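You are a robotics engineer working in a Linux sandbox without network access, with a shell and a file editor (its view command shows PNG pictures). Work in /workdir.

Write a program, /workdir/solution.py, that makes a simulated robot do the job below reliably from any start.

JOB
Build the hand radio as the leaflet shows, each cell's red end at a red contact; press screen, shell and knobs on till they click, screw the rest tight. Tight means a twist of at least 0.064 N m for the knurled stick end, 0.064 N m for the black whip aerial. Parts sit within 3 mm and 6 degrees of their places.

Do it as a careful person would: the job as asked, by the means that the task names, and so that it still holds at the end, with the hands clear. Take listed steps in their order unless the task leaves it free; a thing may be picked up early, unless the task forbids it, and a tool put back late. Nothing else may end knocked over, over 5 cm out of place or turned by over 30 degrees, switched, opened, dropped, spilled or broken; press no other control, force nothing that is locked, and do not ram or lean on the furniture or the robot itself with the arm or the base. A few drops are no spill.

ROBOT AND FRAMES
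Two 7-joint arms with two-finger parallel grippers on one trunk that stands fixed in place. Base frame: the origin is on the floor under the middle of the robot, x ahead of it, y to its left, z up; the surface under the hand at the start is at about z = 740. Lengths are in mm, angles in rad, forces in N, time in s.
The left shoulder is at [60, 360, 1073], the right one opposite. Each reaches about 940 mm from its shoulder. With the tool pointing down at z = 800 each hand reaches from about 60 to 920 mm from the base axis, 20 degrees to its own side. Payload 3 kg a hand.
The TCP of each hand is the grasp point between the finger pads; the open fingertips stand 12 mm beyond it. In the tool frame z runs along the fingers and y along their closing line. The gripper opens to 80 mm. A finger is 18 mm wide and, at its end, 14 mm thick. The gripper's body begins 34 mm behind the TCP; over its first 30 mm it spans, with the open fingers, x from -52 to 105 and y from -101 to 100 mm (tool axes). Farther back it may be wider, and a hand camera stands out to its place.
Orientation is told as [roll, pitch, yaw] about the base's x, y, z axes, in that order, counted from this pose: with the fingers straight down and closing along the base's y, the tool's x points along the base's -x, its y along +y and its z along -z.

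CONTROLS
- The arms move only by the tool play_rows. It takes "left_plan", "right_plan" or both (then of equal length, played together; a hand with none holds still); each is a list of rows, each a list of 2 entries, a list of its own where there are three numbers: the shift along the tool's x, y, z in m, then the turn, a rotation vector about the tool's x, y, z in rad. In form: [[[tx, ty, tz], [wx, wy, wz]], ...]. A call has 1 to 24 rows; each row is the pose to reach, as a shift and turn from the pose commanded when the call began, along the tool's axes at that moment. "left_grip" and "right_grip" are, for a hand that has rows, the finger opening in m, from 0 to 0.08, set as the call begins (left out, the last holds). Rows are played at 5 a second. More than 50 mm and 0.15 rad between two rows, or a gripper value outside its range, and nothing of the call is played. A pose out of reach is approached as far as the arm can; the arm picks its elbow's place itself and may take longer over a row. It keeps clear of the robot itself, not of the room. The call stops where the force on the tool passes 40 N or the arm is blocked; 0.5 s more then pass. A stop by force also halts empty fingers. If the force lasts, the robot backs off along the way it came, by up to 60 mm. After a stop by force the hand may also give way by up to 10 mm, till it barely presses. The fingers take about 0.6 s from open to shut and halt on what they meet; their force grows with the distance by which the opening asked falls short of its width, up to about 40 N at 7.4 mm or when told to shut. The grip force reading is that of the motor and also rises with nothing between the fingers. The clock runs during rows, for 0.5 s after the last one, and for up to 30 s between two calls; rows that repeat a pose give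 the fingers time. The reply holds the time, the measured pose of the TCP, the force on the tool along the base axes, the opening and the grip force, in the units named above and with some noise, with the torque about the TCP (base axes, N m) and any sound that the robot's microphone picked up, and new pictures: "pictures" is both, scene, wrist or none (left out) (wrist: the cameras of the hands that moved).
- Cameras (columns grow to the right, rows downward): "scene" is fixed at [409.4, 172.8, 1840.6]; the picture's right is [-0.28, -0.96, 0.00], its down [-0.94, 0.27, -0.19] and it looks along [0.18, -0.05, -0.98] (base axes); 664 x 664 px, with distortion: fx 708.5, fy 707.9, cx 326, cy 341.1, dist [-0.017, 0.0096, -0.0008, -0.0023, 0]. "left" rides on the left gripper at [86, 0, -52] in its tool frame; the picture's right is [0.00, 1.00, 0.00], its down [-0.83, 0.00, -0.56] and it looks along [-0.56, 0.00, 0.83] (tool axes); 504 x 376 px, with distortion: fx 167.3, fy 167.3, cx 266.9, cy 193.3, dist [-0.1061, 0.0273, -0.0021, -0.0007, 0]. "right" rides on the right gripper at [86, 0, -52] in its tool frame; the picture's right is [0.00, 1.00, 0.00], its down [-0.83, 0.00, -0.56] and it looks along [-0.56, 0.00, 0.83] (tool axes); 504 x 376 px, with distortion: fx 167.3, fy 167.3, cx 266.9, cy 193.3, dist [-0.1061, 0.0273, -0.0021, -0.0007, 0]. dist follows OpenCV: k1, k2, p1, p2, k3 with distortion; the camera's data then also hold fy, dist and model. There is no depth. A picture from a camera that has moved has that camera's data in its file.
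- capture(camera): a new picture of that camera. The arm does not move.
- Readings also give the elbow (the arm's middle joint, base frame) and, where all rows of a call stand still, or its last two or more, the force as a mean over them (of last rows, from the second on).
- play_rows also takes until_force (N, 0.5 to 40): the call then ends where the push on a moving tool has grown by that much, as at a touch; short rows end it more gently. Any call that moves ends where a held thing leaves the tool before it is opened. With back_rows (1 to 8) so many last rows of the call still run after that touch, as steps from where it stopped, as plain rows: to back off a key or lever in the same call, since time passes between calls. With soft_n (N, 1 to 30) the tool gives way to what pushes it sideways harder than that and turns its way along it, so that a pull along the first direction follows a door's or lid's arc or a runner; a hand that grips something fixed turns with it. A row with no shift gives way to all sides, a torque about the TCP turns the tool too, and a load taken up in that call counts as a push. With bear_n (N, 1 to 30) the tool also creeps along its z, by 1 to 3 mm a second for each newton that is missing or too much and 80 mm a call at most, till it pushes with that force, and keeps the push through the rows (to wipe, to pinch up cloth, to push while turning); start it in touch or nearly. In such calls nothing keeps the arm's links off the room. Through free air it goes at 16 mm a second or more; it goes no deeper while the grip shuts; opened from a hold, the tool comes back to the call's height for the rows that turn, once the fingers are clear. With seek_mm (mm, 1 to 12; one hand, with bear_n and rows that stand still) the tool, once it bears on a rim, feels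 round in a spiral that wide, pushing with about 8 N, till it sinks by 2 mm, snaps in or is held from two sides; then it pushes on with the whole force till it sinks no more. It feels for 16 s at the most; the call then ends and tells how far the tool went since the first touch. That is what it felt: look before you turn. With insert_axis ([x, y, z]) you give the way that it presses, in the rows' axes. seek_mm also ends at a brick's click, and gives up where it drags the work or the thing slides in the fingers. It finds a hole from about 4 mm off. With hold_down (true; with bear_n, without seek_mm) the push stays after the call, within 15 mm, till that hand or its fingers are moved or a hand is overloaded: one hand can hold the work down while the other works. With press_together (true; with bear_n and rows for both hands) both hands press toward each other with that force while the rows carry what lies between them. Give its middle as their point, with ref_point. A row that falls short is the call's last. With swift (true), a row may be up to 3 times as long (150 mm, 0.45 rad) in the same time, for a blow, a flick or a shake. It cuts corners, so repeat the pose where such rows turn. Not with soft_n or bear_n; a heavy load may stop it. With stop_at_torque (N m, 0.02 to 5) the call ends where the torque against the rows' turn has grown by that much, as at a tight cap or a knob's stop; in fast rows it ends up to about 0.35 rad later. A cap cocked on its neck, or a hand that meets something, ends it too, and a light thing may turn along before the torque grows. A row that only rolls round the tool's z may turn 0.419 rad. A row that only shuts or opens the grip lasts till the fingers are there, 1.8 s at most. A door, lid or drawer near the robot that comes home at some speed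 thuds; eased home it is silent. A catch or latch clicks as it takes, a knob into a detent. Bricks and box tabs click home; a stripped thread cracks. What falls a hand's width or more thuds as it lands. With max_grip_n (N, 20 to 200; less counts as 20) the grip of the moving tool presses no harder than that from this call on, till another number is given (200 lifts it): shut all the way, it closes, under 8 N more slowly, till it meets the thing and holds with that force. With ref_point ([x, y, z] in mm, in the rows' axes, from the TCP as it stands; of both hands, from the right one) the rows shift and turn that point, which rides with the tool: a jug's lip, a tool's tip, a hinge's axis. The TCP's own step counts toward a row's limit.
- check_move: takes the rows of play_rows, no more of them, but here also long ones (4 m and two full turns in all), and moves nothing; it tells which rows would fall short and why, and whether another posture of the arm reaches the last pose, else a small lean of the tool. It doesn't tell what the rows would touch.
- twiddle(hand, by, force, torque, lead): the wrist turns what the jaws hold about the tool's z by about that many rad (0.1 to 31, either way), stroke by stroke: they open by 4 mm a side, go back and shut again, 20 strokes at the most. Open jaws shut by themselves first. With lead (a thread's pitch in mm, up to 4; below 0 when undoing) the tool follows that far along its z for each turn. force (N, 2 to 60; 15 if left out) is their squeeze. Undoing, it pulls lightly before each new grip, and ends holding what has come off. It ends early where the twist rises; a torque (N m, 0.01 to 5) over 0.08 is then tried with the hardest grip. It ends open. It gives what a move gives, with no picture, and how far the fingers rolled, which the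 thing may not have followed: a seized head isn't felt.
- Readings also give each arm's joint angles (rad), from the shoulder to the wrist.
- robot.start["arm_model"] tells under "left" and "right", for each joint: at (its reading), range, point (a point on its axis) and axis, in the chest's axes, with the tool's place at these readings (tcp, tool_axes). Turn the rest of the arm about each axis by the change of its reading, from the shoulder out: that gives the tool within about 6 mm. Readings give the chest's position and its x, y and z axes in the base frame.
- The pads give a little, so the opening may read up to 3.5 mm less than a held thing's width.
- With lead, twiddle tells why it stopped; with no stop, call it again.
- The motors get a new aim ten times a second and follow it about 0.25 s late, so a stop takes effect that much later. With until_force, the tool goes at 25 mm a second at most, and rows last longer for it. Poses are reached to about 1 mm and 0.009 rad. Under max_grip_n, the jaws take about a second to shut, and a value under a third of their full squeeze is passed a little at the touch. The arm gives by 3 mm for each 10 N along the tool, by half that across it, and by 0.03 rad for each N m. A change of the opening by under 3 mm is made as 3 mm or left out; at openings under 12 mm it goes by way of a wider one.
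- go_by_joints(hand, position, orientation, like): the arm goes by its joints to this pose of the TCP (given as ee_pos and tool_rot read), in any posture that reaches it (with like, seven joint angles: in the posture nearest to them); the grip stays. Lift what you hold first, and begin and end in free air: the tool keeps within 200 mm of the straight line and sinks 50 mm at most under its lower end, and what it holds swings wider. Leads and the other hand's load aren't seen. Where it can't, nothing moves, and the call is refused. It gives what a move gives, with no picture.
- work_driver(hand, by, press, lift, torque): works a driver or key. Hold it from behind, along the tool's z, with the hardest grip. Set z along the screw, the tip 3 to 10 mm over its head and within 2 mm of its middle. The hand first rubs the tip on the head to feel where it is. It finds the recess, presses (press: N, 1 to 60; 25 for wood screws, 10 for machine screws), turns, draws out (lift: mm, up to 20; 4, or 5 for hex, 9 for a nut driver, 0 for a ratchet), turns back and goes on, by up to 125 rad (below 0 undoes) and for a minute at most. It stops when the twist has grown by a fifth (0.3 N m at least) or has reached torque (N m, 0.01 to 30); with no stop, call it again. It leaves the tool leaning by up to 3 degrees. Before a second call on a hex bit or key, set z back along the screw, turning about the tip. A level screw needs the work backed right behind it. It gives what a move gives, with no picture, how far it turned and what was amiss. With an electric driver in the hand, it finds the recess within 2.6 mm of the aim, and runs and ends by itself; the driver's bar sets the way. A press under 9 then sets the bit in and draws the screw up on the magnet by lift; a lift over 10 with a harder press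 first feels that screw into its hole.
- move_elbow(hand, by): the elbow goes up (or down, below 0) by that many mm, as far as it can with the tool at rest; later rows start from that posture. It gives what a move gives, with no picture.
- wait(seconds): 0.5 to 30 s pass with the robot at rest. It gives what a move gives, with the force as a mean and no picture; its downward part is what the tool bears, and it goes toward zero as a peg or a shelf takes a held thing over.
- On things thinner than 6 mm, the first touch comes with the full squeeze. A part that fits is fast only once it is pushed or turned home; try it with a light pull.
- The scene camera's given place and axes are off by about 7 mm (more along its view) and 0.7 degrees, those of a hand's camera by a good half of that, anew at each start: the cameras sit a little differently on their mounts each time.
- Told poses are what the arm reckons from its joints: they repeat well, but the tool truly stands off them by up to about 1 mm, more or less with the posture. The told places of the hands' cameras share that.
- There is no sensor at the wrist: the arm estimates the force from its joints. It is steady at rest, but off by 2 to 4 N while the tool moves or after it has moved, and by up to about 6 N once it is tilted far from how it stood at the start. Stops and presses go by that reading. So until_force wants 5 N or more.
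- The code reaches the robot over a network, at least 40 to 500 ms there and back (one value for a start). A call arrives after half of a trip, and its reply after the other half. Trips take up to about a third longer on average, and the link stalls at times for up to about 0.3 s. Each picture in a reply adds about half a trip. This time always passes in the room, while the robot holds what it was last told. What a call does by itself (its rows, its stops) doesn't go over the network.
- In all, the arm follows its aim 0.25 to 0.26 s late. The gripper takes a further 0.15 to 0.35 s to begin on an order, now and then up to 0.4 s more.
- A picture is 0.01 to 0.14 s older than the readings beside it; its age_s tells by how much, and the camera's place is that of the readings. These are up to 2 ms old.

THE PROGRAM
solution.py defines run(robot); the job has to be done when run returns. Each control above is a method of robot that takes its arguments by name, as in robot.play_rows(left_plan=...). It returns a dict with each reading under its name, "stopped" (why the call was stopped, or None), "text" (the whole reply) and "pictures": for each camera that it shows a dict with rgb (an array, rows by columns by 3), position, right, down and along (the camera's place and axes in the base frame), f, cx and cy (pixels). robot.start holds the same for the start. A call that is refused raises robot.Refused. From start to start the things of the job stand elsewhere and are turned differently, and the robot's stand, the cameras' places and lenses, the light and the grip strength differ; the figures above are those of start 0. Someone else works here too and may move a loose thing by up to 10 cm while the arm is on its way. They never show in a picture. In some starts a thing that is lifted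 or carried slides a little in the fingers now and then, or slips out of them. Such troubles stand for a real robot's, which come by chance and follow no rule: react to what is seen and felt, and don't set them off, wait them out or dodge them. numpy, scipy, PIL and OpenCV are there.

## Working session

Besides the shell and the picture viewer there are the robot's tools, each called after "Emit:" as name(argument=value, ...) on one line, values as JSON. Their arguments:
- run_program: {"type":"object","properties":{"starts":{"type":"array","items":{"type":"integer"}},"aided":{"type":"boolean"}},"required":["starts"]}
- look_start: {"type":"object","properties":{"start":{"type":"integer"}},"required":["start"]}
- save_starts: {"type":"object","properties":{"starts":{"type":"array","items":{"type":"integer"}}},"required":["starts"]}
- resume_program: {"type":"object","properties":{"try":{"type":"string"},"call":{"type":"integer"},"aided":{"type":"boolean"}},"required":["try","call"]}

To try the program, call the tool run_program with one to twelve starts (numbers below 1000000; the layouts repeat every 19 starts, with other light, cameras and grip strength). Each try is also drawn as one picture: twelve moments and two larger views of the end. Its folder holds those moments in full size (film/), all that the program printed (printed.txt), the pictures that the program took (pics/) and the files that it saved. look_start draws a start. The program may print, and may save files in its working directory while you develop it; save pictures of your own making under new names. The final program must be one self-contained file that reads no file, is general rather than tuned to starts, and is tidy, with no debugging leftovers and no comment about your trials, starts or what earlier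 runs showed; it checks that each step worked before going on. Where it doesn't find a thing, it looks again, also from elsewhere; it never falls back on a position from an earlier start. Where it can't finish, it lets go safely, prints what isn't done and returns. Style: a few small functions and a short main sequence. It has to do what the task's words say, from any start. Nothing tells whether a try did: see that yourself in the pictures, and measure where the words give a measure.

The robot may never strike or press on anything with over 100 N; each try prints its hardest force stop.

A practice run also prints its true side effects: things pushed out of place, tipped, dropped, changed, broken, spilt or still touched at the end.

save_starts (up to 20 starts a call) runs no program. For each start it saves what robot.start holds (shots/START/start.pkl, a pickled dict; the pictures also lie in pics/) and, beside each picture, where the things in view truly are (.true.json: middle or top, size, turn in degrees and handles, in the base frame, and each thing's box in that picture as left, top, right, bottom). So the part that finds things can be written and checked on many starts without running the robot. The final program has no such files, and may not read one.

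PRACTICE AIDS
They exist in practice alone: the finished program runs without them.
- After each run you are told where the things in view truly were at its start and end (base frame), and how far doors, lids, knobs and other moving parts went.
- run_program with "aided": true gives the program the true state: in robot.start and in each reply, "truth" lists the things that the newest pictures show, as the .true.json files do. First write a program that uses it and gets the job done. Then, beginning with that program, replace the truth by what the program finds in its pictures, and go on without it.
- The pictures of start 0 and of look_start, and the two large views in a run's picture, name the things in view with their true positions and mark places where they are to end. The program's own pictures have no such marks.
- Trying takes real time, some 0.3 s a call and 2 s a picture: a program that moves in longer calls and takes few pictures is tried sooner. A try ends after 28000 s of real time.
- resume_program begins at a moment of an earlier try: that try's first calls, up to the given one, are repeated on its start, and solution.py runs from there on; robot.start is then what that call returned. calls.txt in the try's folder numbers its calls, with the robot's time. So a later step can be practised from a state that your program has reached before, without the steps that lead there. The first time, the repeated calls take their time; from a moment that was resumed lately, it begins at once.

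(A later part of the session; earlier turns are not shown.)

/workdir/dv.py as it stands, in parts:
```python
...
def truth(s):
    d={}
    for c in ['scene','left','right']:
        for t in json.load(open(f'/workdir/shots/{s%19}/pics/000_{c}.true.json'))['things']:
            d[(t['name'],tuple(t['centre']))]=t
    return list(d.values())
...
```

```bash
cd /workdir; cat src/d_arm.py src/e_plan.py
```

```text
from c_see import *  # DEV


# ---------------------------------------------------------------- the arms

def note(*words):  # DEV
    pass  # DEV


class Trouble(Exception):
    """A step did not go as planned."""


class Chain:
    """The joints of one arm."""

    def __init__(self, start, side):
        model = start["arm_model"][side]
        chest = pose(start["chest position"], np.transpose(start["chest axes"]))
        self.at = np.array(model["at"])
        self.low, self.high = np.transpose(model["range"])
        self.points = apply(chest, model["point"])
        self.axes = unit(np.array(model["axis"]) @ chest[:3, :3].T)
        self.tool = chest @ pose(model["tcp"], np.transpose(model["tool_axes"]))

    def forward(self, q):
        """For rows of joint angles: the tool's poses, and the points and directions of the axes."""
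        T = np.tile(np.eye(4), (len(q), 1, 1))
        points, axes = np.empty((2, len(q), 7, 3))
        for k, (point, axis) in enumerate(zip(self.points, self.axes)):
            points[:, k], axes[:, k] = T[:, :3, :3] @ point + T[:, :3, 3], T[:, :3, :3] @ axis
            K, a = cross(np.eye(3), axis), (q[:, k] - self.at[k])[:, None, None]
            step = np.tile(np.eye(4), (len(q), 1, 1))
            step[:, :3, :3] += np.sin(a) * K + (1 - np.cos(a)) * (K @ K)
            step[:, :3, 3] = point - step[:, :3, :3] @ point
            T = T @ step
        return T @ self.tool, points, axes

    def solve(self, goals, seeds=None):
        """For each pose the joint angles, with the elbow up, and how awkward they are (inf: out of reach)."""
        goals = np.reshape(goals, (-1, 4, 4))
        low, high = self.low + .12, self.high - .12
        low[3] = .62
        if seeds is None:
            way = goals[:, :2, 3] - self.points[0, :2]
            seeds = np.tile([0, .5, 0, 1.8, 0, .8, 0], (len(goals), 1))
            seeds[:, 0] = np.arctan2(way[:, 1], way[:, 0]) * self.axes[0, 2]
            tools, _, axes = self.forward(seeds)
            rest = goals[:, :3, :3] @ tools[:, :3, :3].transpose(0, 2, 1)
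            quat = Rotation.from_matrix(rest).as_quat()
            spin = 2 * np.arctan2(np.sum(quat[:, :3] * axes[:, 6], 1), quat[:, 3])
            first = (low[6] + high[6]) / 2 - np.pi
            seeds[:, 6] = (spin - first) % (2 * np.pi) + first
        q = np.clip(np.broadcast_to(seeds, (len(goals), 7)), low, high)
        for k in range(26):
            tools, points, axes = self.forward(q)
            miss = np.c_[(goals[:, :3, 3] - tools[:, :3, 3]) / 300, Rotation.from_matrix(
                goals[:, :3, :3] @ tools[:, :3, :3].transpose(0, 2, 1)).as_rotvec()]
            J = np.concatenate([cross(axes, tools[:, None, :3, 3] - points) / 300, axes], 2).transpose(0, 2, 1)
            free = np.where((q <= low) | (q >= high), .02, 1.) if k % 3 else np.ones_like(q)
            pull = -q * [0, 0, .5, 0, .05, 0, 0] * (k < 16) * free
            JW = J * free[:, None]
            gain = np.linalg.solve(JW @ J.transpose(0, 2, 1) + (.02 if k < 6 else 2e-4) * np.eye(6),
                                   miss[..., None] - J @ pull[..., None])
            step = pull + (JW.transpose(0, 2, 1) @ gain)[..., 0]
            q = np.clip(q + step / np.maximum(1, np.abs(step).max(1) / .5)[:, None], low, high)
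        cramp = np.maximum(0, .3 - np.minimum(q - low, high - q)).sum(1) * 3 + .3 * np.abs(q[:, 2])
        return q, np.where(norm(miss) < .003, cramp, np.inf)


def hand_clearance(bench, tool, cloud, opening, stroke=0., shifts=np.zeros((1, 3)), most=30.):
    """How far the hand, at each of the shifts along its axes, stays from the bench and the cloud."""
    middles, halves = hand_boxes(opening, stroke)
    corners = (middles[:, None] + halves[:, None] * BOX_POINTS).reshape(-1, 3)
    gaps = bench.room(apply(tool, corners + shifts[:, None])).min(1)
    cloud = apply(inv(tool), cloud[norm(cloud - tool[:3, 3]) < 220])
    for middle, half in zip(middles, halves):
        near = cloud[np.all((cloud > middle - half + shifts.min(0) - most)
                            & (cloud < middle + half + shifts.max(0) + most), 1)]
        gaps = np.minimum(gaps, (np.abs(near - middle - shifts[:, None]) - half).max(2).min(1, initial=most))
    return gaps


class Arm:
    """One arm with its hand and camera."""

    def __init__(self, robot, side, bench):
        self.robot, self.side, self.bench = robot, side, bench
        self.chain = Chain(robot.start, side)
        self.other = self.held = self.hold = None
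        self.bias = np.eye(4)
        self.read(robot.start)
        self.aim = self.tool
        self.mount = inv(self.tool) @ camera_pose(robot.start["pictures"][side])
        self.home = pose((370, 480 * np.sign(self.chain.points[0, 1]), 1000)) @ DOWN

    def read(self, reply):
        turn = Rotation.from_euler("xyz", reply[self.side + "_tool_rot"]).as_matrix()
        self.tool = inv(self.bias) @ pose(reply[self.side + "_ee_pos"], turn) @ DOWN
        self.joints = np.array(reply[self.side + "_joint angles"])
        self.opening = reply[self.side + "_gripper_width"]
        self.force = np.array(reply[self.side + "_contact_force"])
        if self.held:
            self.held.T = self.tool @ self.hold
        return reply

    def play(self, poses, grip=None, **options):
        """Plays one call of rows through the given poses."""
        steps = [inv(self.aim) @ T for T in poses]
        options[self.side + "_plan"] = [[(T[:3, 3] / 1000).tolist(), rotvec(T).tolist()] for T in steps]
        if grip is not None:
            options[self.side + "_grip"] = float(np.clip(grip, 0, 80)) / 1000
        reply = self.read(self.robot.play_rows(**options))
        self.aim = self.tool if reply["stopped"] or "bear_n" in options else poses[-1]
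        return reply

    def follow(self, poses, **options):
        for k in range(0, len(poses), 24):
            reply = self.play(poses[k:k + 24], **options)
            if reply["stopped"]:
                break
        return reply

    def line(self, goal, step=25., **options):
        """Moves the tool straight to a pose."""
        way = np.r_[goal[:3, 3] - self.aim[:3, 3], rotvec(goal @ inv(self.aim))]
        n = int(max(norm(way[:3]) / step, norm(way[3:]) / .13)) + 1
        return self.follow([nudged(self.aim, way * k / n) for k in range(1, n + 1)], **options)

    def look(self, **options):
        picture = self.play([self.aim], pictures="wrist", **options)["pictures"][self.side]
        return View(picture, self.tool @ self.mount, self.tool, self.opening)

    def jump(self, goal, joints):
        told = self.bias @ goal @ DOWN
        reply = self.read(self.robot.go_by_joints(
            hand=self.side, position=told[:3, 3].tolist(), like=joints.tolist(),
            orientation=Rotation.from_matrix(told[:3, :3]).as_euler("xyz").tolist()))
        self.aim = self.tool if reply["stopped"] else goal

    def relax(self):
        """Commands the pose that the tool has, so that it pushes no more."""
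        self.jump(self.tool, self.joints)

    def clearance(self, tool, cloud, joints):
        """How far the arm's links stay from the bench and the cloud."""
        points = self.chain.forward(joints[None])[1][0]
        links = np.r_[spread(points[3], points[4], 60), points[4:5], apply(tool, [-207 * Z, -150 * Z])]
        return min(self.bench.room(links).min(), norm(links[:, None] - cloud[::8]).min()) - 68

    def margins(self, path, cloud):
        """How far the arm, the hand and its load stay from all else, for rows of joint angles."""
        tree, gaps = cKDTree(cloud), []
        for q, tool in zip(path, self.chain.forward(path)[0]):
            gap = min(self.clearance(tool, cloud, q), hand_clearance(self.bench, tool, cloud, self.opening)[0])
            if self.held:
                dots = self.held.kind.shape.dots
                load = apply(tool @ self.hold, dots[::len(dots) // 200 + 1])
                gap = min(gap, self.bench.room(load).min(), tree.query(load, distance_upper_bound=40)[0].min() - 3)
            gaps.append(gap)
        return np.array(gaps)

    def route(self, goal, joints):
        """The poses of a clear way to a goal, over higher ground where the direct way is tight."""
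        cloud, best = self.bench.cloud(self.held), None
        for rise, back in ((0, 0), (105, 0), (140, 30), (190, 90), (240, 180)):
            stops = [self.joints]
            for T, q in ((self.tool, self.joints), (goal, joints)) if rise else ():
                via = nudged(T, np.r_[-back * unit(T[:3, 3] - self.chain.points[0])[:2],
                                      max(0, self.bench.tray[2, 3] + rise - T[2, 3]), 0, 0, 0])
                stops.append(self.chain.solve(via, q)[0][0] if norm(via[:3, 3] - T[:3, 3]) > 1 else q)
            path = np.vstack([np.linspace(a, b, 40) for a, b in zip(stops, stops[1:] + [joints])])
            tools = self.chain.forward(path)[0]
            turns = Rotation.from_matrix(tools[:, :3, :3])
            rows = np.r_[0, np.cumsum(np.maximum(norm(np.diff(tools[:, :3, 3], axis=0)) / 42,
                                                 (turns[1:] * turns[:-1].inv()).magnitude() / .13))]
            path = np.transpose([np.interp(np.linspace(0, rows[-1], 3 * int(rows[-1]) + 7), rows, q) for q in path.T])
            gaps = self.margins(path, cloud)
            spare = np.min(gaps - np.minimum(18, np.linspace(gaps[0], gaps[-1], len(gaps)) - 3))
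            if best is None or spare > best[0] + 2:
                best = spare, path
            if spare > 0:
                break
        note("route", rise, best[0], len(best[1]) // 3) if best[0] < 0 else 0  # DEV
        return [*self.chain.forward(best[1][2:-1:3])[0], goal]

    def travel(self, goal, joints=None):
        """Goes to a pose through free air."""
        if goal is not self.home:
            self.other.park()
        joints = self.chain.solve(goal)[0][0] if joints is None else joints
        stopped = self.follow(self.route(goal, joints))["stopped"]
        note("posture", self.side, self.joints - joints) if np.abs(self.joints - joints).max() > .5 else 0  # DEV
        if goal is self.home:
            self.jump(goal, joints)
        elif stopped or norm(self.tool[:3, 3] - goal[:3, 3]) > 4 or norm(rotvec(goal @ inv(self.tool))) > .03:
            raise Trouble(f"the {self.side} arm did not get to where it was sent")

    def park(self):
        if norm(self.tool[:3, 3] - self.home[:3, 3]) > 20:
            self.travel(self.home)
from d_arm import *  # DEV


# ---------------------------------------------------------------- planning

HOVER = 45
SPINS = np.arange(12) * np.pi / 6


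def viewpoint(arm, target, radius, seen=(), like=None, near=95., but=None, along=None, firm=.35):
    """A pose like a given one from which the hand's camera sees a ball whole, from a new side or along a line."""
    like = arm.tool if like is None else like
    heading, options = np.arctan2(-like[1, 0], -like[0, 0]), []
    for spin, tilt in itertools.product(heading + SPINS, (0, .3, .55)):
        turn = turned(Z * spin) @ turned(-Y * tilt) @ DOWN
        cost = norm(rotvec(turn @ inv(like))) * firm
        for ahead, aside, far in itertools.product((.1, .32, .55), (-.7, -.35, 0, .35, .7), (1, 1.3, 1.7, 2.3)):
            if abs(ahead - .32) + radius / (near * far) < .52 or (ahead == .32 and not aside):
                ray = turn[:3, :3] @ unit(np.array([-np.tan(ahead), aside, 1]))
                gain = min([1., *(np.arccos(min(1, ray @ r)) for r in seen)]) if along is None else 2 * ray @ along
                options.append((cost - 2 * gain + far + 4 * max(0, ray[2] + .66) + .1 * abs(aside),
                                target - near * far * ray - turn[:3, :3] @ arm.mount[:3, 3], turn))
    options.sort(key=lambda option: option[0])
    cloud, others = arm.bench.cloud(), arm.bench.cloud(but)
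    others = others[(norm(others - target) < 130) & (norm(others - target) > radius)]
    for k in range(0, len(options), 120):
        poses = [pose(at, turn[:3, :3]) for _, at, turn in options[k:k + 120]]
        for T, q, cramp in zip(poses, *arm.chain.solve(poses)):
            if cramp < 1 and min(arm.clearance(T, cloud, q), hand_clearance(arm.bench, T, cloud, arm.opening)) > 16:
                sight = spread(target, apply(T, arm.mount[:3, 3]), 6)
                if but is None or k > 300 or norm(sight[:, None] - others).min(initial=99) > 7:
                    return T, q
    raise Trouble("there is no place to look from")


class Grip:
    """A way to lay the fingers on a part: their axes in its frame, and the shifts that the TCP may take."""

    def __init__(self, part, closing, pitch):
        shape = part.kind.shape
        low, high = shape.solids[0].low, shape.solids[0].high
        middle = (low.mean(0) + high.mean(0)) / 2
        along = turned(closing * pitch)[:3, :3] @ unit(cross(closing, cross(closing, part.T[2, :3])))
        self.part, self.width = part, np.ptp(np.r_[low, high] @ closing)
        self.frame = pose(middle, np.transpose([cross(closing, along), closing, along]))
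        self.pick = part.T @ self.frame
        self.shifts = None

    def prepare(self, bench, cloud):
        """Weighs the shifts by how well the pads hold there and how clear the hand stays."""
        solid, closing = self.part.kind.shape.solids[0], self.frame[:3, 1]
        flat = self.part.kind.fold != ROUND or abs(closing[2]) > .5
        patch = spread(solid.low.mean(0), solid.high.mean(0), 1)
        if flat:
            patch = np.array([p[:3] for p in solid.skin(1.4) if p[3:] @ closing > .99])
        patch = apply(inv(self.frame), patch)
        shifts = np.array([(x, 0, z) for x in np.arange(-22, 23, 1.) for z in np.arange(-26, 12, 1.)])
        shifts = shifts[(shifts[:, 0] % 2 == 0) | (self.width < 13)]
        on = patch - shifts[:, None]
        touch = np.clip(np.minimum(9 - np.abs(on[..., 0]), np.minimum(12 - on[..., 2], on[..., 2] + 9)) / 3, 0, 1)
        share = touch.sum(1) / (65 if flat else 12)
        shifts, touch, share = (a[share > .3] for a in (shifts, touch, share))
        self.centres = apply(self.frame, touch @ patch / touch.sum(1)[:, None])
        off_middle = np.abs(touch @ patch[:, 0] / touch.sum(1) - shifts[:, 0])
        self.costs, self.shifts = 2 * np.maximum(0, 1 - share) + .4 / (1 + share) + .02 * off_middle, shifts
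        own = apply(inv(self.frame), self.part.kind.shape.dots)
        own = own[(np.abs(own[:, 1]) > self.width / 2 + 1) | (own[:, 2] < shifts[:, 2].min() - 9)]
        self.weigh(hand_clearance(bench, self.pick, apply(self.pick, own), self.width + 2, 10, shifts, 3), 1, 1.5)
        if len(self.shifts):
            self.weigh(hand_clearance(bench, self.pick, cloud, self.width, 6, self.shifts, 3), .8, 2.5)

    def weigh(self, gaps, least, ample):
        self.costs = self.costs + .25 * np.maximum(0, ample - gaps)
        self.shifts, self.costs, self.centres = (a[gaps > least] for a in (self.shifts, self.costs, self.centres))

    def best_hold(self, goal, bench, cloud):
        """The cost, and the part's pose in the hand, of the best shift for setting it down at a goal."""
        if self.shifts is None:
            self.prepare(bench, cloud)
        if not len(self.shifts):
            return np.inf, None
        gaps = hand_clearance(bench, goal @ self.frame, cloud, self.width, 4, self.shifts, 2)
        lever = norm(((self.centres - self.part.kind.shape.middle) @ goal[:3, :3].T)[:, :2])
        costs = np.where(gaps > .3, self.costs + lever / 25 + .3 * np.maximum(0, 1.5 - gaps), np.inf)
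        return costs.min(), inv(self.frame @ pose(self.shifts[costs.argmin()]))


def grips(part):
    """The grips that come at a part from above, with the fingers closing about level."""
    T, closings = part.T, [X, Y, -X, -Y]
    if part.kind.fold == ROUND:
        level = unit(cross(T[2, :3], Z)) if lean(T) > .02 else X
        closings = [level, -level] if lean(T) > .2 else [turned(Z * spin)[:3, :3] @ level for spin in SPINS]
    pitches = np.arange(-10, 11) * np.pi / 36 if lean(T) > .5 else np.arange(-4, 5) * np.pi / 18
    found = [Grip(part, c, pitch) for c in closings + [Z, -Z] if abs(T[2, :3] @ c) < .42
             for pitch in pitches + upright_pitch(T, c, lean(T) < .5)]
    return [grip for grip in found if grip.pick[2, 2] < -.6 and grip.width < 70]


def upright_pitch(T, closing, wanted):
    """The pitch at which a grip runs along the axis of a part that leans."""
    return wanted * np.arcsin(cross(unit(cross(closing, cross(closing, T[2, :3]))), -Z * np.sign(T[2, 2])) @ closing)


class Carry:
    """A plan: which arm takes a part how, and where to."""

    def __init__(self, cost, arm, grip, hold, goal):
        self.cost, self.arm, self.width, self.hold, self.goal = cost, arm, grip.width, hold, goal


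def plan_carry(part, goals_for, arms, bench):
    """The cheapest way to carry a part to one of the goals, with costs, that each grip has; None if none."""
    cloud, options, plans = bench.cloud(part), [], []
    candidates = [(grip, goals) for grip in grips(part) for goals in [goals_for(grip)] if goals]
    for arm in arms if candidates else ():
        cramps = reach_costs(arm, [grip.pick for grip, _ in candidates], cloud)
        options += [(cost + cramp + .6 * lean(grip.pick) + .08 * np.arccos(np.clip(
            grip.pick[:3, 1] @ (goal @ grip.frame)[:3, 1], -1, 1)), arm, grip, goal)
            for (grip, goals), cramp in zip(candidates, cramps) if cramp < np.inf for cost, goal in goals]
    options.sort(key=lambda option: option[0])
    while options and (not plans or options[0][0] < min(plan.cost for plan in plans) - .4) and len(plans) < 30:
        options = [option for option in options if option[2].shifts is None or len(option[2].shifts)]
        batch, options = options[:60], options[60:]
        for arm in arms:
            mine = [option for option in batch if option[1] is arm]
            for (cost, _, grip, goal), cramp in zip(mine, reach_costs(arm, [o[3] @ o[2].frame for o in mine], cloud)):
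                if cost + cramp < min([np.inf] + [plan.cost - .1 for plan in plans]):
                    extra, hold = grip.best_hold(goal, bench, cloud)
                    plans += [Carry(cost + cramp + extra, arm, grip, hold, goal)] * int(extra < np.inf)
    return min(plans, key=lambda plan: plan.cost, default=None)


def reach_costs(arm, tools, cloud):
    """How awkward it is for an arm to come down to each pose; inf where it cannot."""
    if not tools:
        return []
    joints, low = arm.chain.solve([pose(Z * 8) @ T for T in tools])
    high = arm.chain.solve([pose(Z * (HOVER + 12)) @ T for T in tools], joints)[1]
    return [cost if cost < 2 and arm.clearance(T, cloud, q) > 5 else np.inf
            for T, q, cost in zip(tools, joints, np.maximum(low, high))]


def seat_goals(kind, seat, most_lean):
    """For each grip, the ways to end in a seat with the hand nearly upright."""
    def goals(grip):
        ends = [seat @ twin for twin in kind.twins[::1 + (kind.fold == ROUND)]]
        if lean(seat) > 1:
            roll = np.arctan2(*-seat[2, 1::-1]) - np.arctan2(*grip.frame[1::-1, 2])
            ends = [seat @ turned(Z * roll)] * int(abs(grip.frame[2, 1]) < .5)
        return [(3 * lean(end @ grip.frame), end) for end in ends if (end @ grip.frame)[2, 2] < -np.cos(most_lean)]
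    return goals


def rest_goals(kind, up, spot, bench, askew):
    """For each grip, the ways to set the part down at a spot, with `up` on top or at most `askew` off it."""
    def goals(grip):
        found, wanted = [], up @ grip.frame[:3, :3]
        for off, drop in itertools.product((0, .09, -.09, .17, -.17, .26, -.26), (.3, 3) if askew else (.3,)):
            tilt = np.arctan2(wanted[0], -wanted[2]) + off
            if abs(off) <= askew and abs(wanted[1]) < .1 and abs(tilt) < .93:
                T = turned(Y * tilt) @ DOWN @ inv(grip.frame)
                T = pose(spot - apply(T, kind.shape.middle)) @ T
                T = pose(Z * (drop - bench.hover(kind.shape, T))) @ T
                found += [(4 * abs(off) + .1 * drop + .6 * abs(tilt), pose(spot, Z * spin) @ pose(-spot) @ T)
                          for spin in SPINS]
        return found
    return goals


def free_spots(bench, part, toward):
    """A few clear and level places for setting a part down, the best first."""
    x, y = np.meshgrid(np.arange(-300., 100, 12), np.arange(-420., 420, 12))
    points = apply(bench.tray, np.c_[x.ravel(), y.ravel(), 0 * x.ravel()])
    points[:, 2] = bench.ground(points)
    radius = part.kind.shape.size / 2
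    room = cKDTree(bench.cloud(part)[:, :2]).query(points[:, :2])[0] - radius
    level = bench.ground(points, radius + 12) == bench.ground(points, -radius - 12)
    costs = np.where(level & (room > 28), norm((points - toward)[:, :2]) / 120 - np.minimum(room, 75) / 40, np.inf)
    spots = []
    while len(spots) < 3 and costs.min() < np.inf:
        spots.append(points[costs.argmin()])
        costs[norm(points - spots[-1]) < 60] = np.inf
    return spots
```

```bash
cd /workdir; cat src/f_find.py src/g_job.py
```

```text
from e_plan import *  # DEV


# ---------------------------------------------------------------- looking about

LOOKOUTS = [(-250, 140), (-230, 350), (-60, 400), (70, 380), (130, 270), (-80, 190), (60, 110)]
SURE, LIKELY = .28, .17


def set_up(robot):
    """The bench as first guessed from the mat, and both arms."""
    bench = Bench(pose((700, 0, 740 - TABLE_Z)))
    left, right = arms = [Arm(robot, side, bench) for side in ("left", "right")]
    left.other, right.other = right, left
    views = [View(picture, camera_pose(picture)) for picture in robot.start["pictures"].values()]
    tray = find_mat(views, 740)
    if tray is None:
        for arm in arms:
            arm.park()
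        picture = robot.capture(camera="scene")["pictures"]["scene"]
        tray = find_mat(views + [View(picture, camera_pose(picture))] + [arm.look() for arm in arms], 740)
    if tray is None:
        raise Trouble("the mat was not found")
    bench.tray, bench.leaflet = tray, tray @ LEAFLET_AT
    return bench, arms


def look_at(arm, target, radius, **wishes):
    arm.travel(*viewpoint(arm, target, radius, **wishes))
    return arm.look()


def tray_views(arm, near):
    """Views of the tray with the hand turned and tilted in several ways."""
    middle, views = apply(arm.bench.tray, 10 * Z), []
    way = middle - arm.chain.points[0]
    for spin, tilt in ((-1.5, 0), (0, .55), (0, 0), (1.5, 0))[::1 if arm.side == "left" else -1]:
        like = turned(Z * (np.arctan2(way[1], way[0]) + spin)) @ turned(-Y * tilt) @ DOWN
        views.append(look_at(arm, middle, near * .42, like=like, near=near, firm=3))
    return views


def tune(arm, views, distant):
    """Finds from views of the empty tray how the camera sits on the hand and how the arm's reckoning is off."""
    tray, mount, share = calibrate(views, arm.bench.tray, distant)
    note("tune", arm.side, tray[:3, 3], rotvec(tray)[2], (inv(arm.mount) @ mount)[:3, 3], share)  # DEV
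    if share < .45:
        raise Trouble("the lower shell was not found")
    if arm.side == "left":
        arm.bench.tray = tray
    back = pose(arm.bench.tray[:3, 3] - tray[:3, 3])
    arm.mount, arm.bias, arm.tool, arm.aim = mount, arm.bias @ inv(back), back @ arm.tool, back @ arm.aim
    for view in views + distant:
        view.tool = back @ view.tool
        view.camera = view.tool @ mount


def scan(arm, spots):
    """Views from above some spots of the tray's frame, told for the left arm."""
    views, bench = [], arm.bench
    for x, y in spots:
        at = apply(bench.tray, (x, y if arm.side == "left" else -y, 130))
        poses = [pose(at, -Y * tilt) @ DOWN for tilt in (0, .2, .4, .6)]
        for T, q, cramp in zip(poses, *arm.chain.solve(poses)):
            if cramp < 1 and hand_clearance(bench, T, bench.cloud(), 80) > 12:
                arm.travel(T, q)
                views.append(arm.look())
                break
    return views


def nearest_arm(arms, point):
    return min(arms, key=lambda arm: norm(point - arm.chain.points[0]) + .15 * norm(point - arm.tool[:3, 3]))


def inspect(arms, target, radius, count, but=None, seen=()):
    """Close views of a ball from different sides."""
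    arm, views = nearest_arm(arms, target), []
    for _ in range(count):
        rays = [unit(target - view.eye) for view in [*seen, *views]]
        views.append(look_at(arm, target, radius, seen=rays, but=but, near=max(90, 1.7 * radius)))
    return views


def identify(kind, spot, wanted, views, arms):
    """The part that best fits what lies at a spot; where the views leave doubt, the hand looks closer."""
    bench = arms[0].bench
    parts = [] if kind in DULL else [match(kind, spot, views, bench)]
    if not parts or parts[0].score < SURE:
        close = inspect(arms, spot, kind.shape.size / 2 + 16, 2)
        parts = [match(k, spot, close, bench) for k in dict.fromkeys(wanted) if k is kind or {k, kind} <= set(DULL)]
    note("identify", kind.name, spot, [(p.kind.name, round(float(p.score), 2)) for p in parts])  # DEV
    return max(parts, key=lambda part: part.score)


def take_stock(views, arms, least):
    """Finds in some views the parts that are not known yet, if they fit at least so well."""
    bench = arms[0].bench
    survey, tried = Survey(views, bench), {kind.telltale: [] for kind in STOCK}
    for kind in dict.fromkeys(bench.missing()):
        misses = 0
        while kind in bench.missing() and misses < 5:
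            spot = survey.spot(kind, tried[kind.telltale])
            if spot is None:
                break
            tried[kind.telltale].append(spot)
            part = identify(kind, spot, bench.missing(), views, arms)
            if part.score > least and not any(map(part.overlaps, bench.parts)):
                bench.parts.append(part)
                survey.explain(part.kind.shape, part.T)
            else:
                misses += 1


def search_bench(arms):
    """Looks all over the bench, from new places each time, till no part is missing."""
    for shift, least in ((35, SURE), (-35, SURE), (0, LIKELY)):
        if arms[0].bench.missing():
            take_stock([view for arm in arms for view in scan(arm, np.add(LOOKOUTS, (-20, shift)))], arms, least)


def get_bearings(arms):
    """Finds the tray, the leaflet and all parts, and tunes both cameras."""
    bench, views = arms[0].bench, {}
    for arm in arms:
        views[arm] = tray_views(arm, 175), scan(arm, LOOKOUTS)
        tune(arm, *views[arm])
    everything = [view for near, distant in views.values() for view in near + distant]
    bench.leaflet = find_leaflet(everything, bench)
    take_stock(everything, arms, SURE)
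    for arm, (near, distant) in views.items():
        tune(arm, near + tray_views(arm, 110), distant)
    search_bench(arms)
from f_find import *  # DEV


# ---------------------------------------------------------------- handling parts

def checkpoint(state, tag):  # DEV
    pass  # DEV


class Seat:
    """A part's place in the radio, how far above it the way in begins, and the push that takes the part home."""

    def __init__(self, kind, at, depth, push, turn=(0, 0, 0)):
        self.kind, self.T, self.depth, self.push, self.part = kind, pose(at, turn), depth, push, None


def radio_seats():
    return [*(Seat(CELL, (-44, y + 32.3, 16.5), 14, 15, X * np.pi / 2) for y in (48.5, -48.5)),
            Seat(SENDER, (45, 0, 4.7), 8, 8), Seat(SPEAKER, (-43, 0, 4.7), 6.5, 8), Seat(BOARD, (1.5, 0, 9), 8, 8),
            Seat(SCREEN, (-8.6, 0, 10.6), 10, 25), *(Seat(POT, (42, y, 4.7), 7.5, 8) for y in (58, -58)),
            Seat(RED_GIMBAL, (0, 50, 5), 8.5, 8), Seat(BLUE_GIMBAL, (0, -50, 5), 8.5, 8),
            Seat(SHELL, (0, 0, 11.9), 25, 30), *(Seat(KNOB, (42, y, 36), 12, 25) for y in (58, -58)),
            *(Seat(STICK, (0, y, 43), 10, 5) for y in (50, -50)), Seat(AERIAL, (45, 0, 36), 10, 5)]


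def neighbours(bench, part, point):
    return [(shape, T) for shape, T in bench.things(part) if norm(apply(T, shape.middle) - point) < 70 + shape.size / 2]


def hollowness(part, views, end):
    """How much darker than its rim the middle of one end of a round part shows."""
    shape, found = part.kind.shape, []
    centre, normal = apply(part.T, Z * shape.middle[2] * (1 + end)), part.T[:3, 2] * end
    ring = np.c_[np.cos(SPINS), np.sin(SPINS), 0 * SPINS] @ part.T[:3, :3].T
    for view in views:
        if unit(view.eye - centre) @ normal > .45 and view.shows(centre):
            middle, rim = (np.log(view.colours(centre + ring * r).mean(1) + 10) for r in (.8, shape.corners[:, 0].max() * .72))
            found.append(np.median(rim) - np.mean(middle))
    return np.array(found)


def locate(part, arms):
    """Measures a loose part from close by; if it is gone, finds it or its like again."""
    bench, kind = arms[0].bench, part.kind
    if kind is STICK and lean(part.T) > 1 and part.score > 0:
        arm = nearest_arm(arms, part.middle)
        views = [look_at(arm, part.middle, 16, near=80, but=part, along=unit(part.T[:3, 2] * end - .6 * Z)) for end in (1, -1)]
    else:
        views = inspect(arms, part.middle, kind.shape.size / 2 + 6, 2, but=part)
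    found = judge(kind, part.T, views, bench, neighbours(bench, part, part.middle))
    if found.score < 1.3 * SURE:
        found = max(found, match(kind, part.middle, views, bench, part), key=lambda p: p.score)
    note("locate", kind.name, found.score, found.middle, kind.apart(found.T, part.T), lean(found.T))  # DEV
    if found.score > LIKELY + .03:
        part.T, part.score = found.T, found.score
        if kind in (STICK, KNOB):
            a, b = hollowness(part, views, -1), hollowness(part, views, 1)
            note("bore", a, b)  # DEV
            import pickle  # DEV
            pickle.dump((part.T, [(v.picture, v.camera, v.tool, v.opening) for v in views]), open(f"bore_{kind.name[0]}{PX.n}.pkl", "wb"))  # DEV
            if lean(part.T) > .6 and len(a) and len(b) and b.max() > a.max() or lean(part.T) < .6 and part.T[2, 2] < 0:
                part.T = part.T @ pose(2 * kind.shape.middle * Z, X * np.pi)
        return part
    bench.parts.remove(part)
    take_stock(views + inspect(arms, part.middle, 110, 2), arms, SURE)
    search_bench(arms)
    raise Trouble(f"the {kind.name} was not where it had been")


def settle(arm, goal):
    """Goes the last bit to a pose, and makes up for what the arm stops short."""
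    arm.line(goal)
    arm.line(goal @ inv(arm.tool) @ arm.aim)
    note("settle", (inv(goal) @ arm.tool)[:3, 3], rotvec(inv(goal) @ arm.tool) * 1000)  # DEV


def pick_up(part, plan):
    arm, bench = plan.arm, plan.arm.bench
    cloud, goal = bench.cloud(part), part.T @ inv(plan.hold)
    note("plan", part.kind.name, arm.side, plan.cost, inv(plan.hold)[:3, 3], lean(goal), lean(plan.goal @ inv(plan.hold)), lean(plan.goal))  # DEV
    stroke = next((s for s in (22, 16, 11, 8) if hand_clearance(bench, goal, cloud, plan.width, s)[0] > 1.5), 6)
    arm.travel(pose(Z * HOVER) @ goal)
    view = arm.look(grip=plan.width + stroke)
    shift, share = drift(view, [(part.kind.shape, part.T)], neighbours(bench, part, part.middle))
    note("pick", part.kind.name, arm.side, "stroke", stroke, "drift", shift, share)  # DEV
    if share < .3:
        raise Trouble(f"the {part.kind.name} is not under the hand")
    part.T = pose(shift) @ part.T
    goal = pose(shift) @ goal
    if arm.line(goal, until_force=8)["stopped"]:
        note("stopped", (inv(goal) @ arm.tool)[:3, 3])  # DEV
    note("at grip", (inv(goal) @ arm.tool)[:3, 3], rotvec(inv(goal) @ arm.tool) * 1000)  # DEV
    before = arm.tool
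    view = arm.look(grip=0, max_grip_n=45)
    hold = inv(before) @ part.T
    hold[1, 3] = plan.hold[1, 3]
    hold[:3, :3] = plan.hold[:3, :3]
    arm.held, arm.hold = part, hold
    note("gripped", arm.opening, "of", plan.width, in_hand(arm, view))  # DEV
    arm.line(pose(Z * HOVER) @ arm.aim)


def in_hand(arm, view):
    shape = arm.held.kind.shape
    T, share = fit(shape, arm.held.T, [view], np.array([2, 2, 2, .03, .03, .03]))
    A, B = (apply(inv(arm.tool) @ P, shape.middle) for P in (T, arm.held.T))
    return A - B, ((arm.tool[:3, :3].T @ rotvec(T @ inv(arm.held.T))) * 1000).round(), round(float(share), 2)


def aim_at(arm, seat, goal):
    """Hovers over a seat; gives the tool's pose with the part in it, as seen from there."""
    bench = arm.bench
    arm.travel(pose(Z * HOVER) @ goal @ inv(arm.hold))
    view = arm.look()
    seated, load = [(p.kind.shape, p.T) for p in bench.parts if p.seated], [(arm.held.kind.shape, arm.held.T)]
    if any(shape is SHELL.shape for shape, _ in seated):
        shift, share = drift(view, seated, load)
    else:
        shift, share = drift(view, [(MARKS, bench.tray)], seated + load)
    note("aim", shift, share, "in hand", in_hand(arm, view))  # DEV
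    return pose(shift) @ goal @ inv(arm.hold)


def let_go(arm, width):
    arm.held = None
    arm.play([arm.aim], grip=width + 5)
    arm.relax()
    arm.line(pose(Z * HOVER) @ arm.aim)


def state(arm, home, tag, reply):  # DEV
    note(tag, (arm.tool - home)[:3, 3], arm.force, "w", arm.opening, str(reply["stopped"])[29:90], [w for w in reply["text"].split("\n") if not w.startswith(("left", "right", "ch", "cl", "stopped"))])  # DEV


def insert(arm, seat, home):
    settle(arm, pose(Z * (seat.depth + 3)) @ home)
    state(arm, home, "down", arm.line(pose(-Z * (seat.depth + 6)) @ arm.aim, step=2, until_force=6))
    if arm.tool[2, 3] - home[2, 3] > 2.5:
        state(arm, home, "seek", arm.play([arm.aim], bear_n=seat.push, seek_mm=3))
        arm.relax()
    state(arm, home, "push", arm.play([arm.aim] * 6, bear_n=seat.push))
    if seat.kind in (SHELL, KNOB):
        state(arm, home, "push", arm.play([arm.aim] * 12, bear_n=30))
    if seat.kind in (STICK, AERIAL):
        arm.relax()
        for k in range(5):
            reply = arm.read(arm.robot.twiddle(hand=arm.side, by=7, lead=.7, torque=.09))
            state(arm, home, "twiddle", reply)
            note("torque", reply[arm.side + "_torque"], reply["stopped"])
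            if reply["stopped"]:
                break
        arm.relax()


def set_down(part, plan):
    arm = plan.arm
    home = plan.goal @ inv(arm.hold)
    arm.travel(pose(Z * HOVER) @ home)
    note("in hand", in_hand(arm, arm.look()))  # DEV
    arm.line(pose(Z * 6) @ home)
    state(arm, home, "set", arm.line(pose(-Z) @ home, step=2, until_force=5))
    let_go(arm, plan.width + 4)
    part.T = levelled(part.kind, part.T)[0]
    part.T[2, 3] -= arm.bench.hover(part.kind.shape, part.T)


def plan_rest(part, arms):
    """A plan to set a part down where it is easier to take: upright if that can be, else as it lies."""
    bench, kind = arms[0].bench, part.kind
    ups = [(unit(part.T[2, :3] * [1, 1, 0]), 0)] if kind is CELL else [(Z, .27 * (lean(part.T) > .6)), (part.T[2, :3], 0)]
    for (up, askew), spot in itertools.product(ups, free_spots(bench, part, np.array([480, 0, 0]))):
        plan = plan_carry(part, rest_goals(kind, up, spot, bench, askew), arms, bench)
        if plan:
            return plan
    raise Trouble(f"there is no way to take the {kind.name}")


def fit_part(seat, arms):
    bench = arms[0].bench
    goal = bench.tray @ seat.T
    part = min((p for p in bench.parts if p.kind is seat.kind and not p.seated), key=lambda p: norm(p.middle - goal[:3, 3]))
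    for _ in range(4):
        if part.score == 0:  # DEV
            locate(part, arms)  # DEV
            part.kind is STICK and locate(part, arms)  # DEV
        else:  # DEV
            locate(part, arms)
        plan = plan_carry(part, seat_goals(seat.kind, goal, .02 if seat.kind in (STICK, AERIAL, KNOB) else .2), arms, bench)
        if plan:
            break
        plan = plan_rest(part, arms)
        pick_up(part, plan)
        set_down(part, plan)
    else:
        raise Trouble("no plan")
    pick_up(part, plan)
    home = aim_at(plan.arm, seat, plan.goal)
    checkpoint((arms, SEATS, plan.arm, seat, home, plan.width), "hover" + seat.kind.name)  # DEV
    insert(plan.arm, seat, home)
    let_go(plan.arm, plan.width)
    plan.arm.look()
    part.T, part.seated, seat.part = goal, True, part
```

View /workdir/start0/pics/000_scene.png

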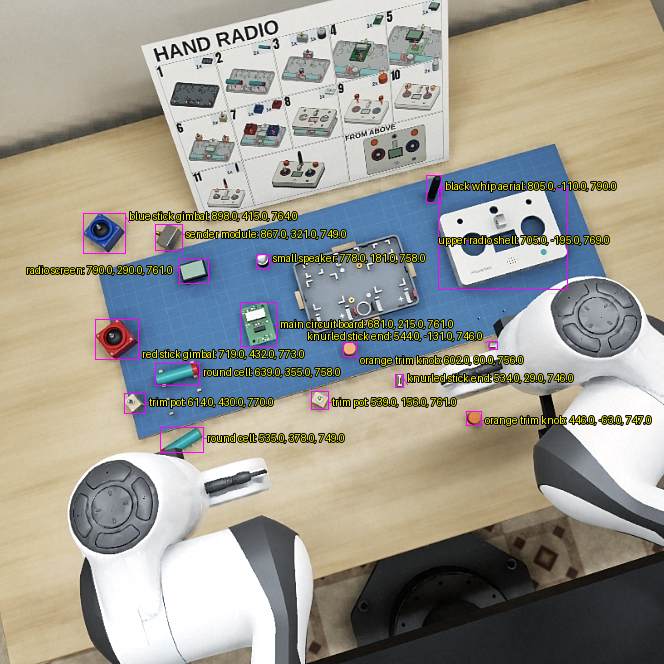

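```bash
cd /workdir; ls runs | tr '\n' ' '; cat dv.py ds.py | head -120; python -c "
from dv import truth
for t in truth(0): print(t)
"
```

```text
002_start14 003_start0 004_start2 004_start8 005_start11 006_start0 006_start1 006_start10 006_start13 006_start14 006_start15 006_start16 006_start2 006_start4 006_start5 006_start6 006_start7 007_start0 007_start3 008_start0 008_start11 008_start3 008_start8 009_start11 009_start3 010_start3 011_start0 011_start11 011_start15 011_start2 011_start3 011_start4 011_start6 011_start7 011_start8 011_start9 import numpy as np,cv2,pickle,json
def Kof(p): return np.array([[p['f'],0,p['cx']],[0,p['fy'],p['cy']],[0,0,1.]])
def proj(p,X):
    X=np.atleast_2d(np.array(X,float))
    c=(X-p['position'])@np.array([p['right'],p['down'],p['along']]).T
    return cv2.projectPoints(c,np.zeros(3),np.zeros(3),Kof(p),np.array(p['dist'],float))[0][:,0]
def virt(p,T,half,n=400):
    """virtual upright pinhole view centred on T"""
    T=np.array(T,float); d=T-p['position']; d/=np.linalg.norm(d)
    up=np.array([0,0,1.]) if abs(d[2])<.995 else np.array(p['down'])
    r=np.cross(d,up); r/=np.linalg.norm(r); dn=np.cross(d,r)
    g=(np.arange(n)+.5-n/2)/n*2*half
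    X=T+g[None,:,None]*r+g[:,None,None]*dn
    uv=proj(p,X.reshape(-1,3)).reshape(n,n,2).astype(np.float32)
    return cv2.remap(np.ascontiguousarray(p['rgb'][:,:,::-1]),uv[...,0],uv[...,1],cv2.INTER_CUBIC)
def grid(ims,c):
    ims=list(ims)
    while len(ims)%c: ims.append(np.zeros_like(ims[0]))
    return np.vstack([np.hstack(ims[i:i+c]) for i in range(0,len(ims),c)])
def truth(s):
    d={}
    for c in ['scene','left','right']:
        for t in json.load(open(f'/workdir/shots/{s%19}/pics/000_{c}.true.json'))['things']:
            d[(t['name'],tuple(t['centre']))]=t
    return list(d.values())
def gam(im,g=.7): return (255*(im/255.)**g).astype(np.uint8)
import sys; sys.path[:0]=['/workdir','/workdir/src']
import pickle,numpy as np,cv2
from dv import grid,gam
STARTS=[0,1,2,4,5,6,7,10,13,14,15,16]
def load(s): return pickle.load(open(f'/workdir/runs/006_start{s}/log.pkl','rb'))
from c_see import *
np.set_printoptions(precision=2,suppress=True,linewidth=220)
def views_of(s,d=None):
    d=d or load(s); cal=pickle.load(open('/workdir/v/cal.pkl','rb'))
    out=[]
    for e in d['log']:
        v=View(e['picture'],e['tool']@cal[s,e['side']][1],e['tool']); v.tag=e['tag']; v.side=e['side']; out.append(v)
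    return d,out,cal[s,'left'][0]
def crop(v,c,half,n=240,draw=(),g=.7,col=(0,255,255)):
    c=np.array(c,float); dd=unit(c-v.eye); up=Z if abs(dd[2])<.995 else v.camera[:3,1]
    r=unit(np.cross(dd,up)); dn=np.cross(dd,r); k=(np.arange(n)+.5-n/2)/n*2*half
    uv=v.project(c+k[None,:,None]*r+k[:,None,None]*dn).astype(np.float32)
    im=gam(cv2.remap(np.ascontiguousarray(v.picture['rgb'][...,::-1]),uv[...,0],uv[...,1],cv2.INTER_CUBIC),g)
    for sh,T in draw:
        P=sh.outline(T,v.eye)[0]; q=P-v.eye; q=q*(norm(c-v.eye)/(q@dd))[:,None]
        for a,b in zip(q@r,q@dn):
            cv2.circle(im,(int((a/half+1)*n/2*16-8),int((b/half+1)*n/2*16-8)),12,col,-1,cv2.LINE_AA,4)
    return im
def label(im,t): cv2.putText(im,str(t),(3,13),0,.45,(255,255,255),3); cv2.putText(im,str(t),(3,13),0,.45,(0,0,0)); return im
NAMES={'round cell':CELL,'red stick gimbal':RED_GIMBAL,'blue stick gimbal':BLUE_GIMBAL,'trim pot':POT,'small speaker':SPEAKER,'main circuit board':BOARD,'sender module':SENDER,'radio screen':SCREEN,'upper radio shell':SHELL,'orange trim knob':KNOB,'knurled stick end':STICK,'black whip aerial':AERIAL}
{'name': 'round cell', 'centre': [535.0, 378.0, 749.0], 'size': [65.0, 18.0, 18.0], 'yaw': 106.0, 'tilt': 171, 'foot_top_z': [739.0, 759.0], 'box': [449, 162, 492, 177]}
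{'name': 'red stick gimbal', 'centre': [719.0, 432.0, 773.0], 'size': [44.0, 44.0, 48.0], 'yaw': 113.0, 'tilt': 0, 'foot_top_z': [749.0, 797.0], 'box': [432, 221, 460, 242]}
{'name': 'trim pot', 'centre': [539.0, 156.0, 761.0], 'size': [22.0, 18.0, 42.0], 'yaw': -134.0, 'tilt': 0, 'foot_top_z': [740.0, 782.0], 'box': [368, 164, 385, 179]}
{'name': 'round cell', 'centre': [639.0, 355.0, 758.0], 'size': [65.0, 18.0, 18.0], 'yaw': -90.0, 'tilt': 3, 'foot_top_z': [748.0, 767.0], 'box': [422, 205, 451, 213]}
{'name': 'blue stick gimbal', 'centre': [898.0, 415.0, 764.0], 'size': [44.0, 44.0, 48.0], 'yaw': -51.0, 'tilt': 0, 'foot_top_z': [740.0, 788.0], 'box': [397, 257, 417, 277]}
{'name': 'trim pot', 'centre': [614.0, 430.0, 770.0], 'size': [22.0, 18.0, 42.0], 'yaw': 25.0, 'tilt': 0, 'foot_top_z': [749.0, 791.0], 'box': [461, 195, 487, 210]}
{'name': 'small speaker', 'centre': [778.0, 181.0, 758.0], 'size': [18.0, 18.0, 18.0], 'yaw': -10.0, 'tilt': 0, 'foot_top_z': [749.0, 767.0]}
{'name': 'main circuit board', 'centre': [681.0, 215.0, 761.0], 'size': [42.0, 62.0, 11.0], 'yaw': -90.0, 'tilt': 0, 'foot_top_z': [756.0, 767.0], 'box': [367, 212, 391, 231]}
{'name': 'sender module', 'centre': [867.0, 321.0, 749.0], 'size': [36.0, 16.0, 41.0], 'yaw': -44.0, 'tilt': 110, 'foot_top_z': [734.0, 765.0], 'box': [377, 256, 392, 266]}
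{'name': 'radio screen', 'centre': [790.0, 290.0, 761.0], 'size': [40.0, 28.0, 24.0], 'yaw': -90.0, 'tilt': 0, 'foot_top_z': [749.0, 773.0], 'box': [381, 245, 399, 256]}
{'name': 'upper radio shell', 'centre': [705.0, -195.0, 769.0], 'size': [176.0, 120.0, 40.0], 'yaw': -90.0, 'tilt': 0, 'foot_top_z': [749.0, 789.0], 'box': [176, 210, 253, 251]}
{'name': 'orange trim knob', 'centre': [602.0, 90.0, 756.0], 'size': [20.0, 20.0, 15.0], 'yaw': -24.0, 'tilt': 0, 'foot_top_z': [749.0, 764.0], 'box': [334, 192, 345, 203]}
{'name': 'orange trim knob', 'centre': [446.0, -63.0, 747.0], 'size': [20.0, 20.0, 15.0], 'yaw': 19.0, 'tilt': 0, 'foot_top_z': [740.0, 755.0], 'box': [266, 114, 278, 128]}
{'name': 'knurled stick end', 'centre': [534.0, 29.0, 746.0], 'size': [12.0, 12.0, 18.0], 'yaw': -105.0, 'tilt': 90, 'foot_top_z': [739.0, 753.0], 'box': [312, 162, 321, 172]}
{'name': 'knurled stick end', 'centre': [544.0, -131.0, 746.0], 'size': [12.0, 12.0, 18.0], 'yaw': 162.0, 'tilt': 90, 'foot_top_z': [738.0, 754.0], 'box': [233, 168, 242, 175]}
{'name': 'black whip aerial', 'centre': [805.0, -110.0, 790.0], 'size': [13.0, 13.0, 83.0], 'yaw': -90.0, 'tilt': 0, 'foot_top_z': [749.0, 832.0], 'box': [250, 252, 256, 281]}
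```

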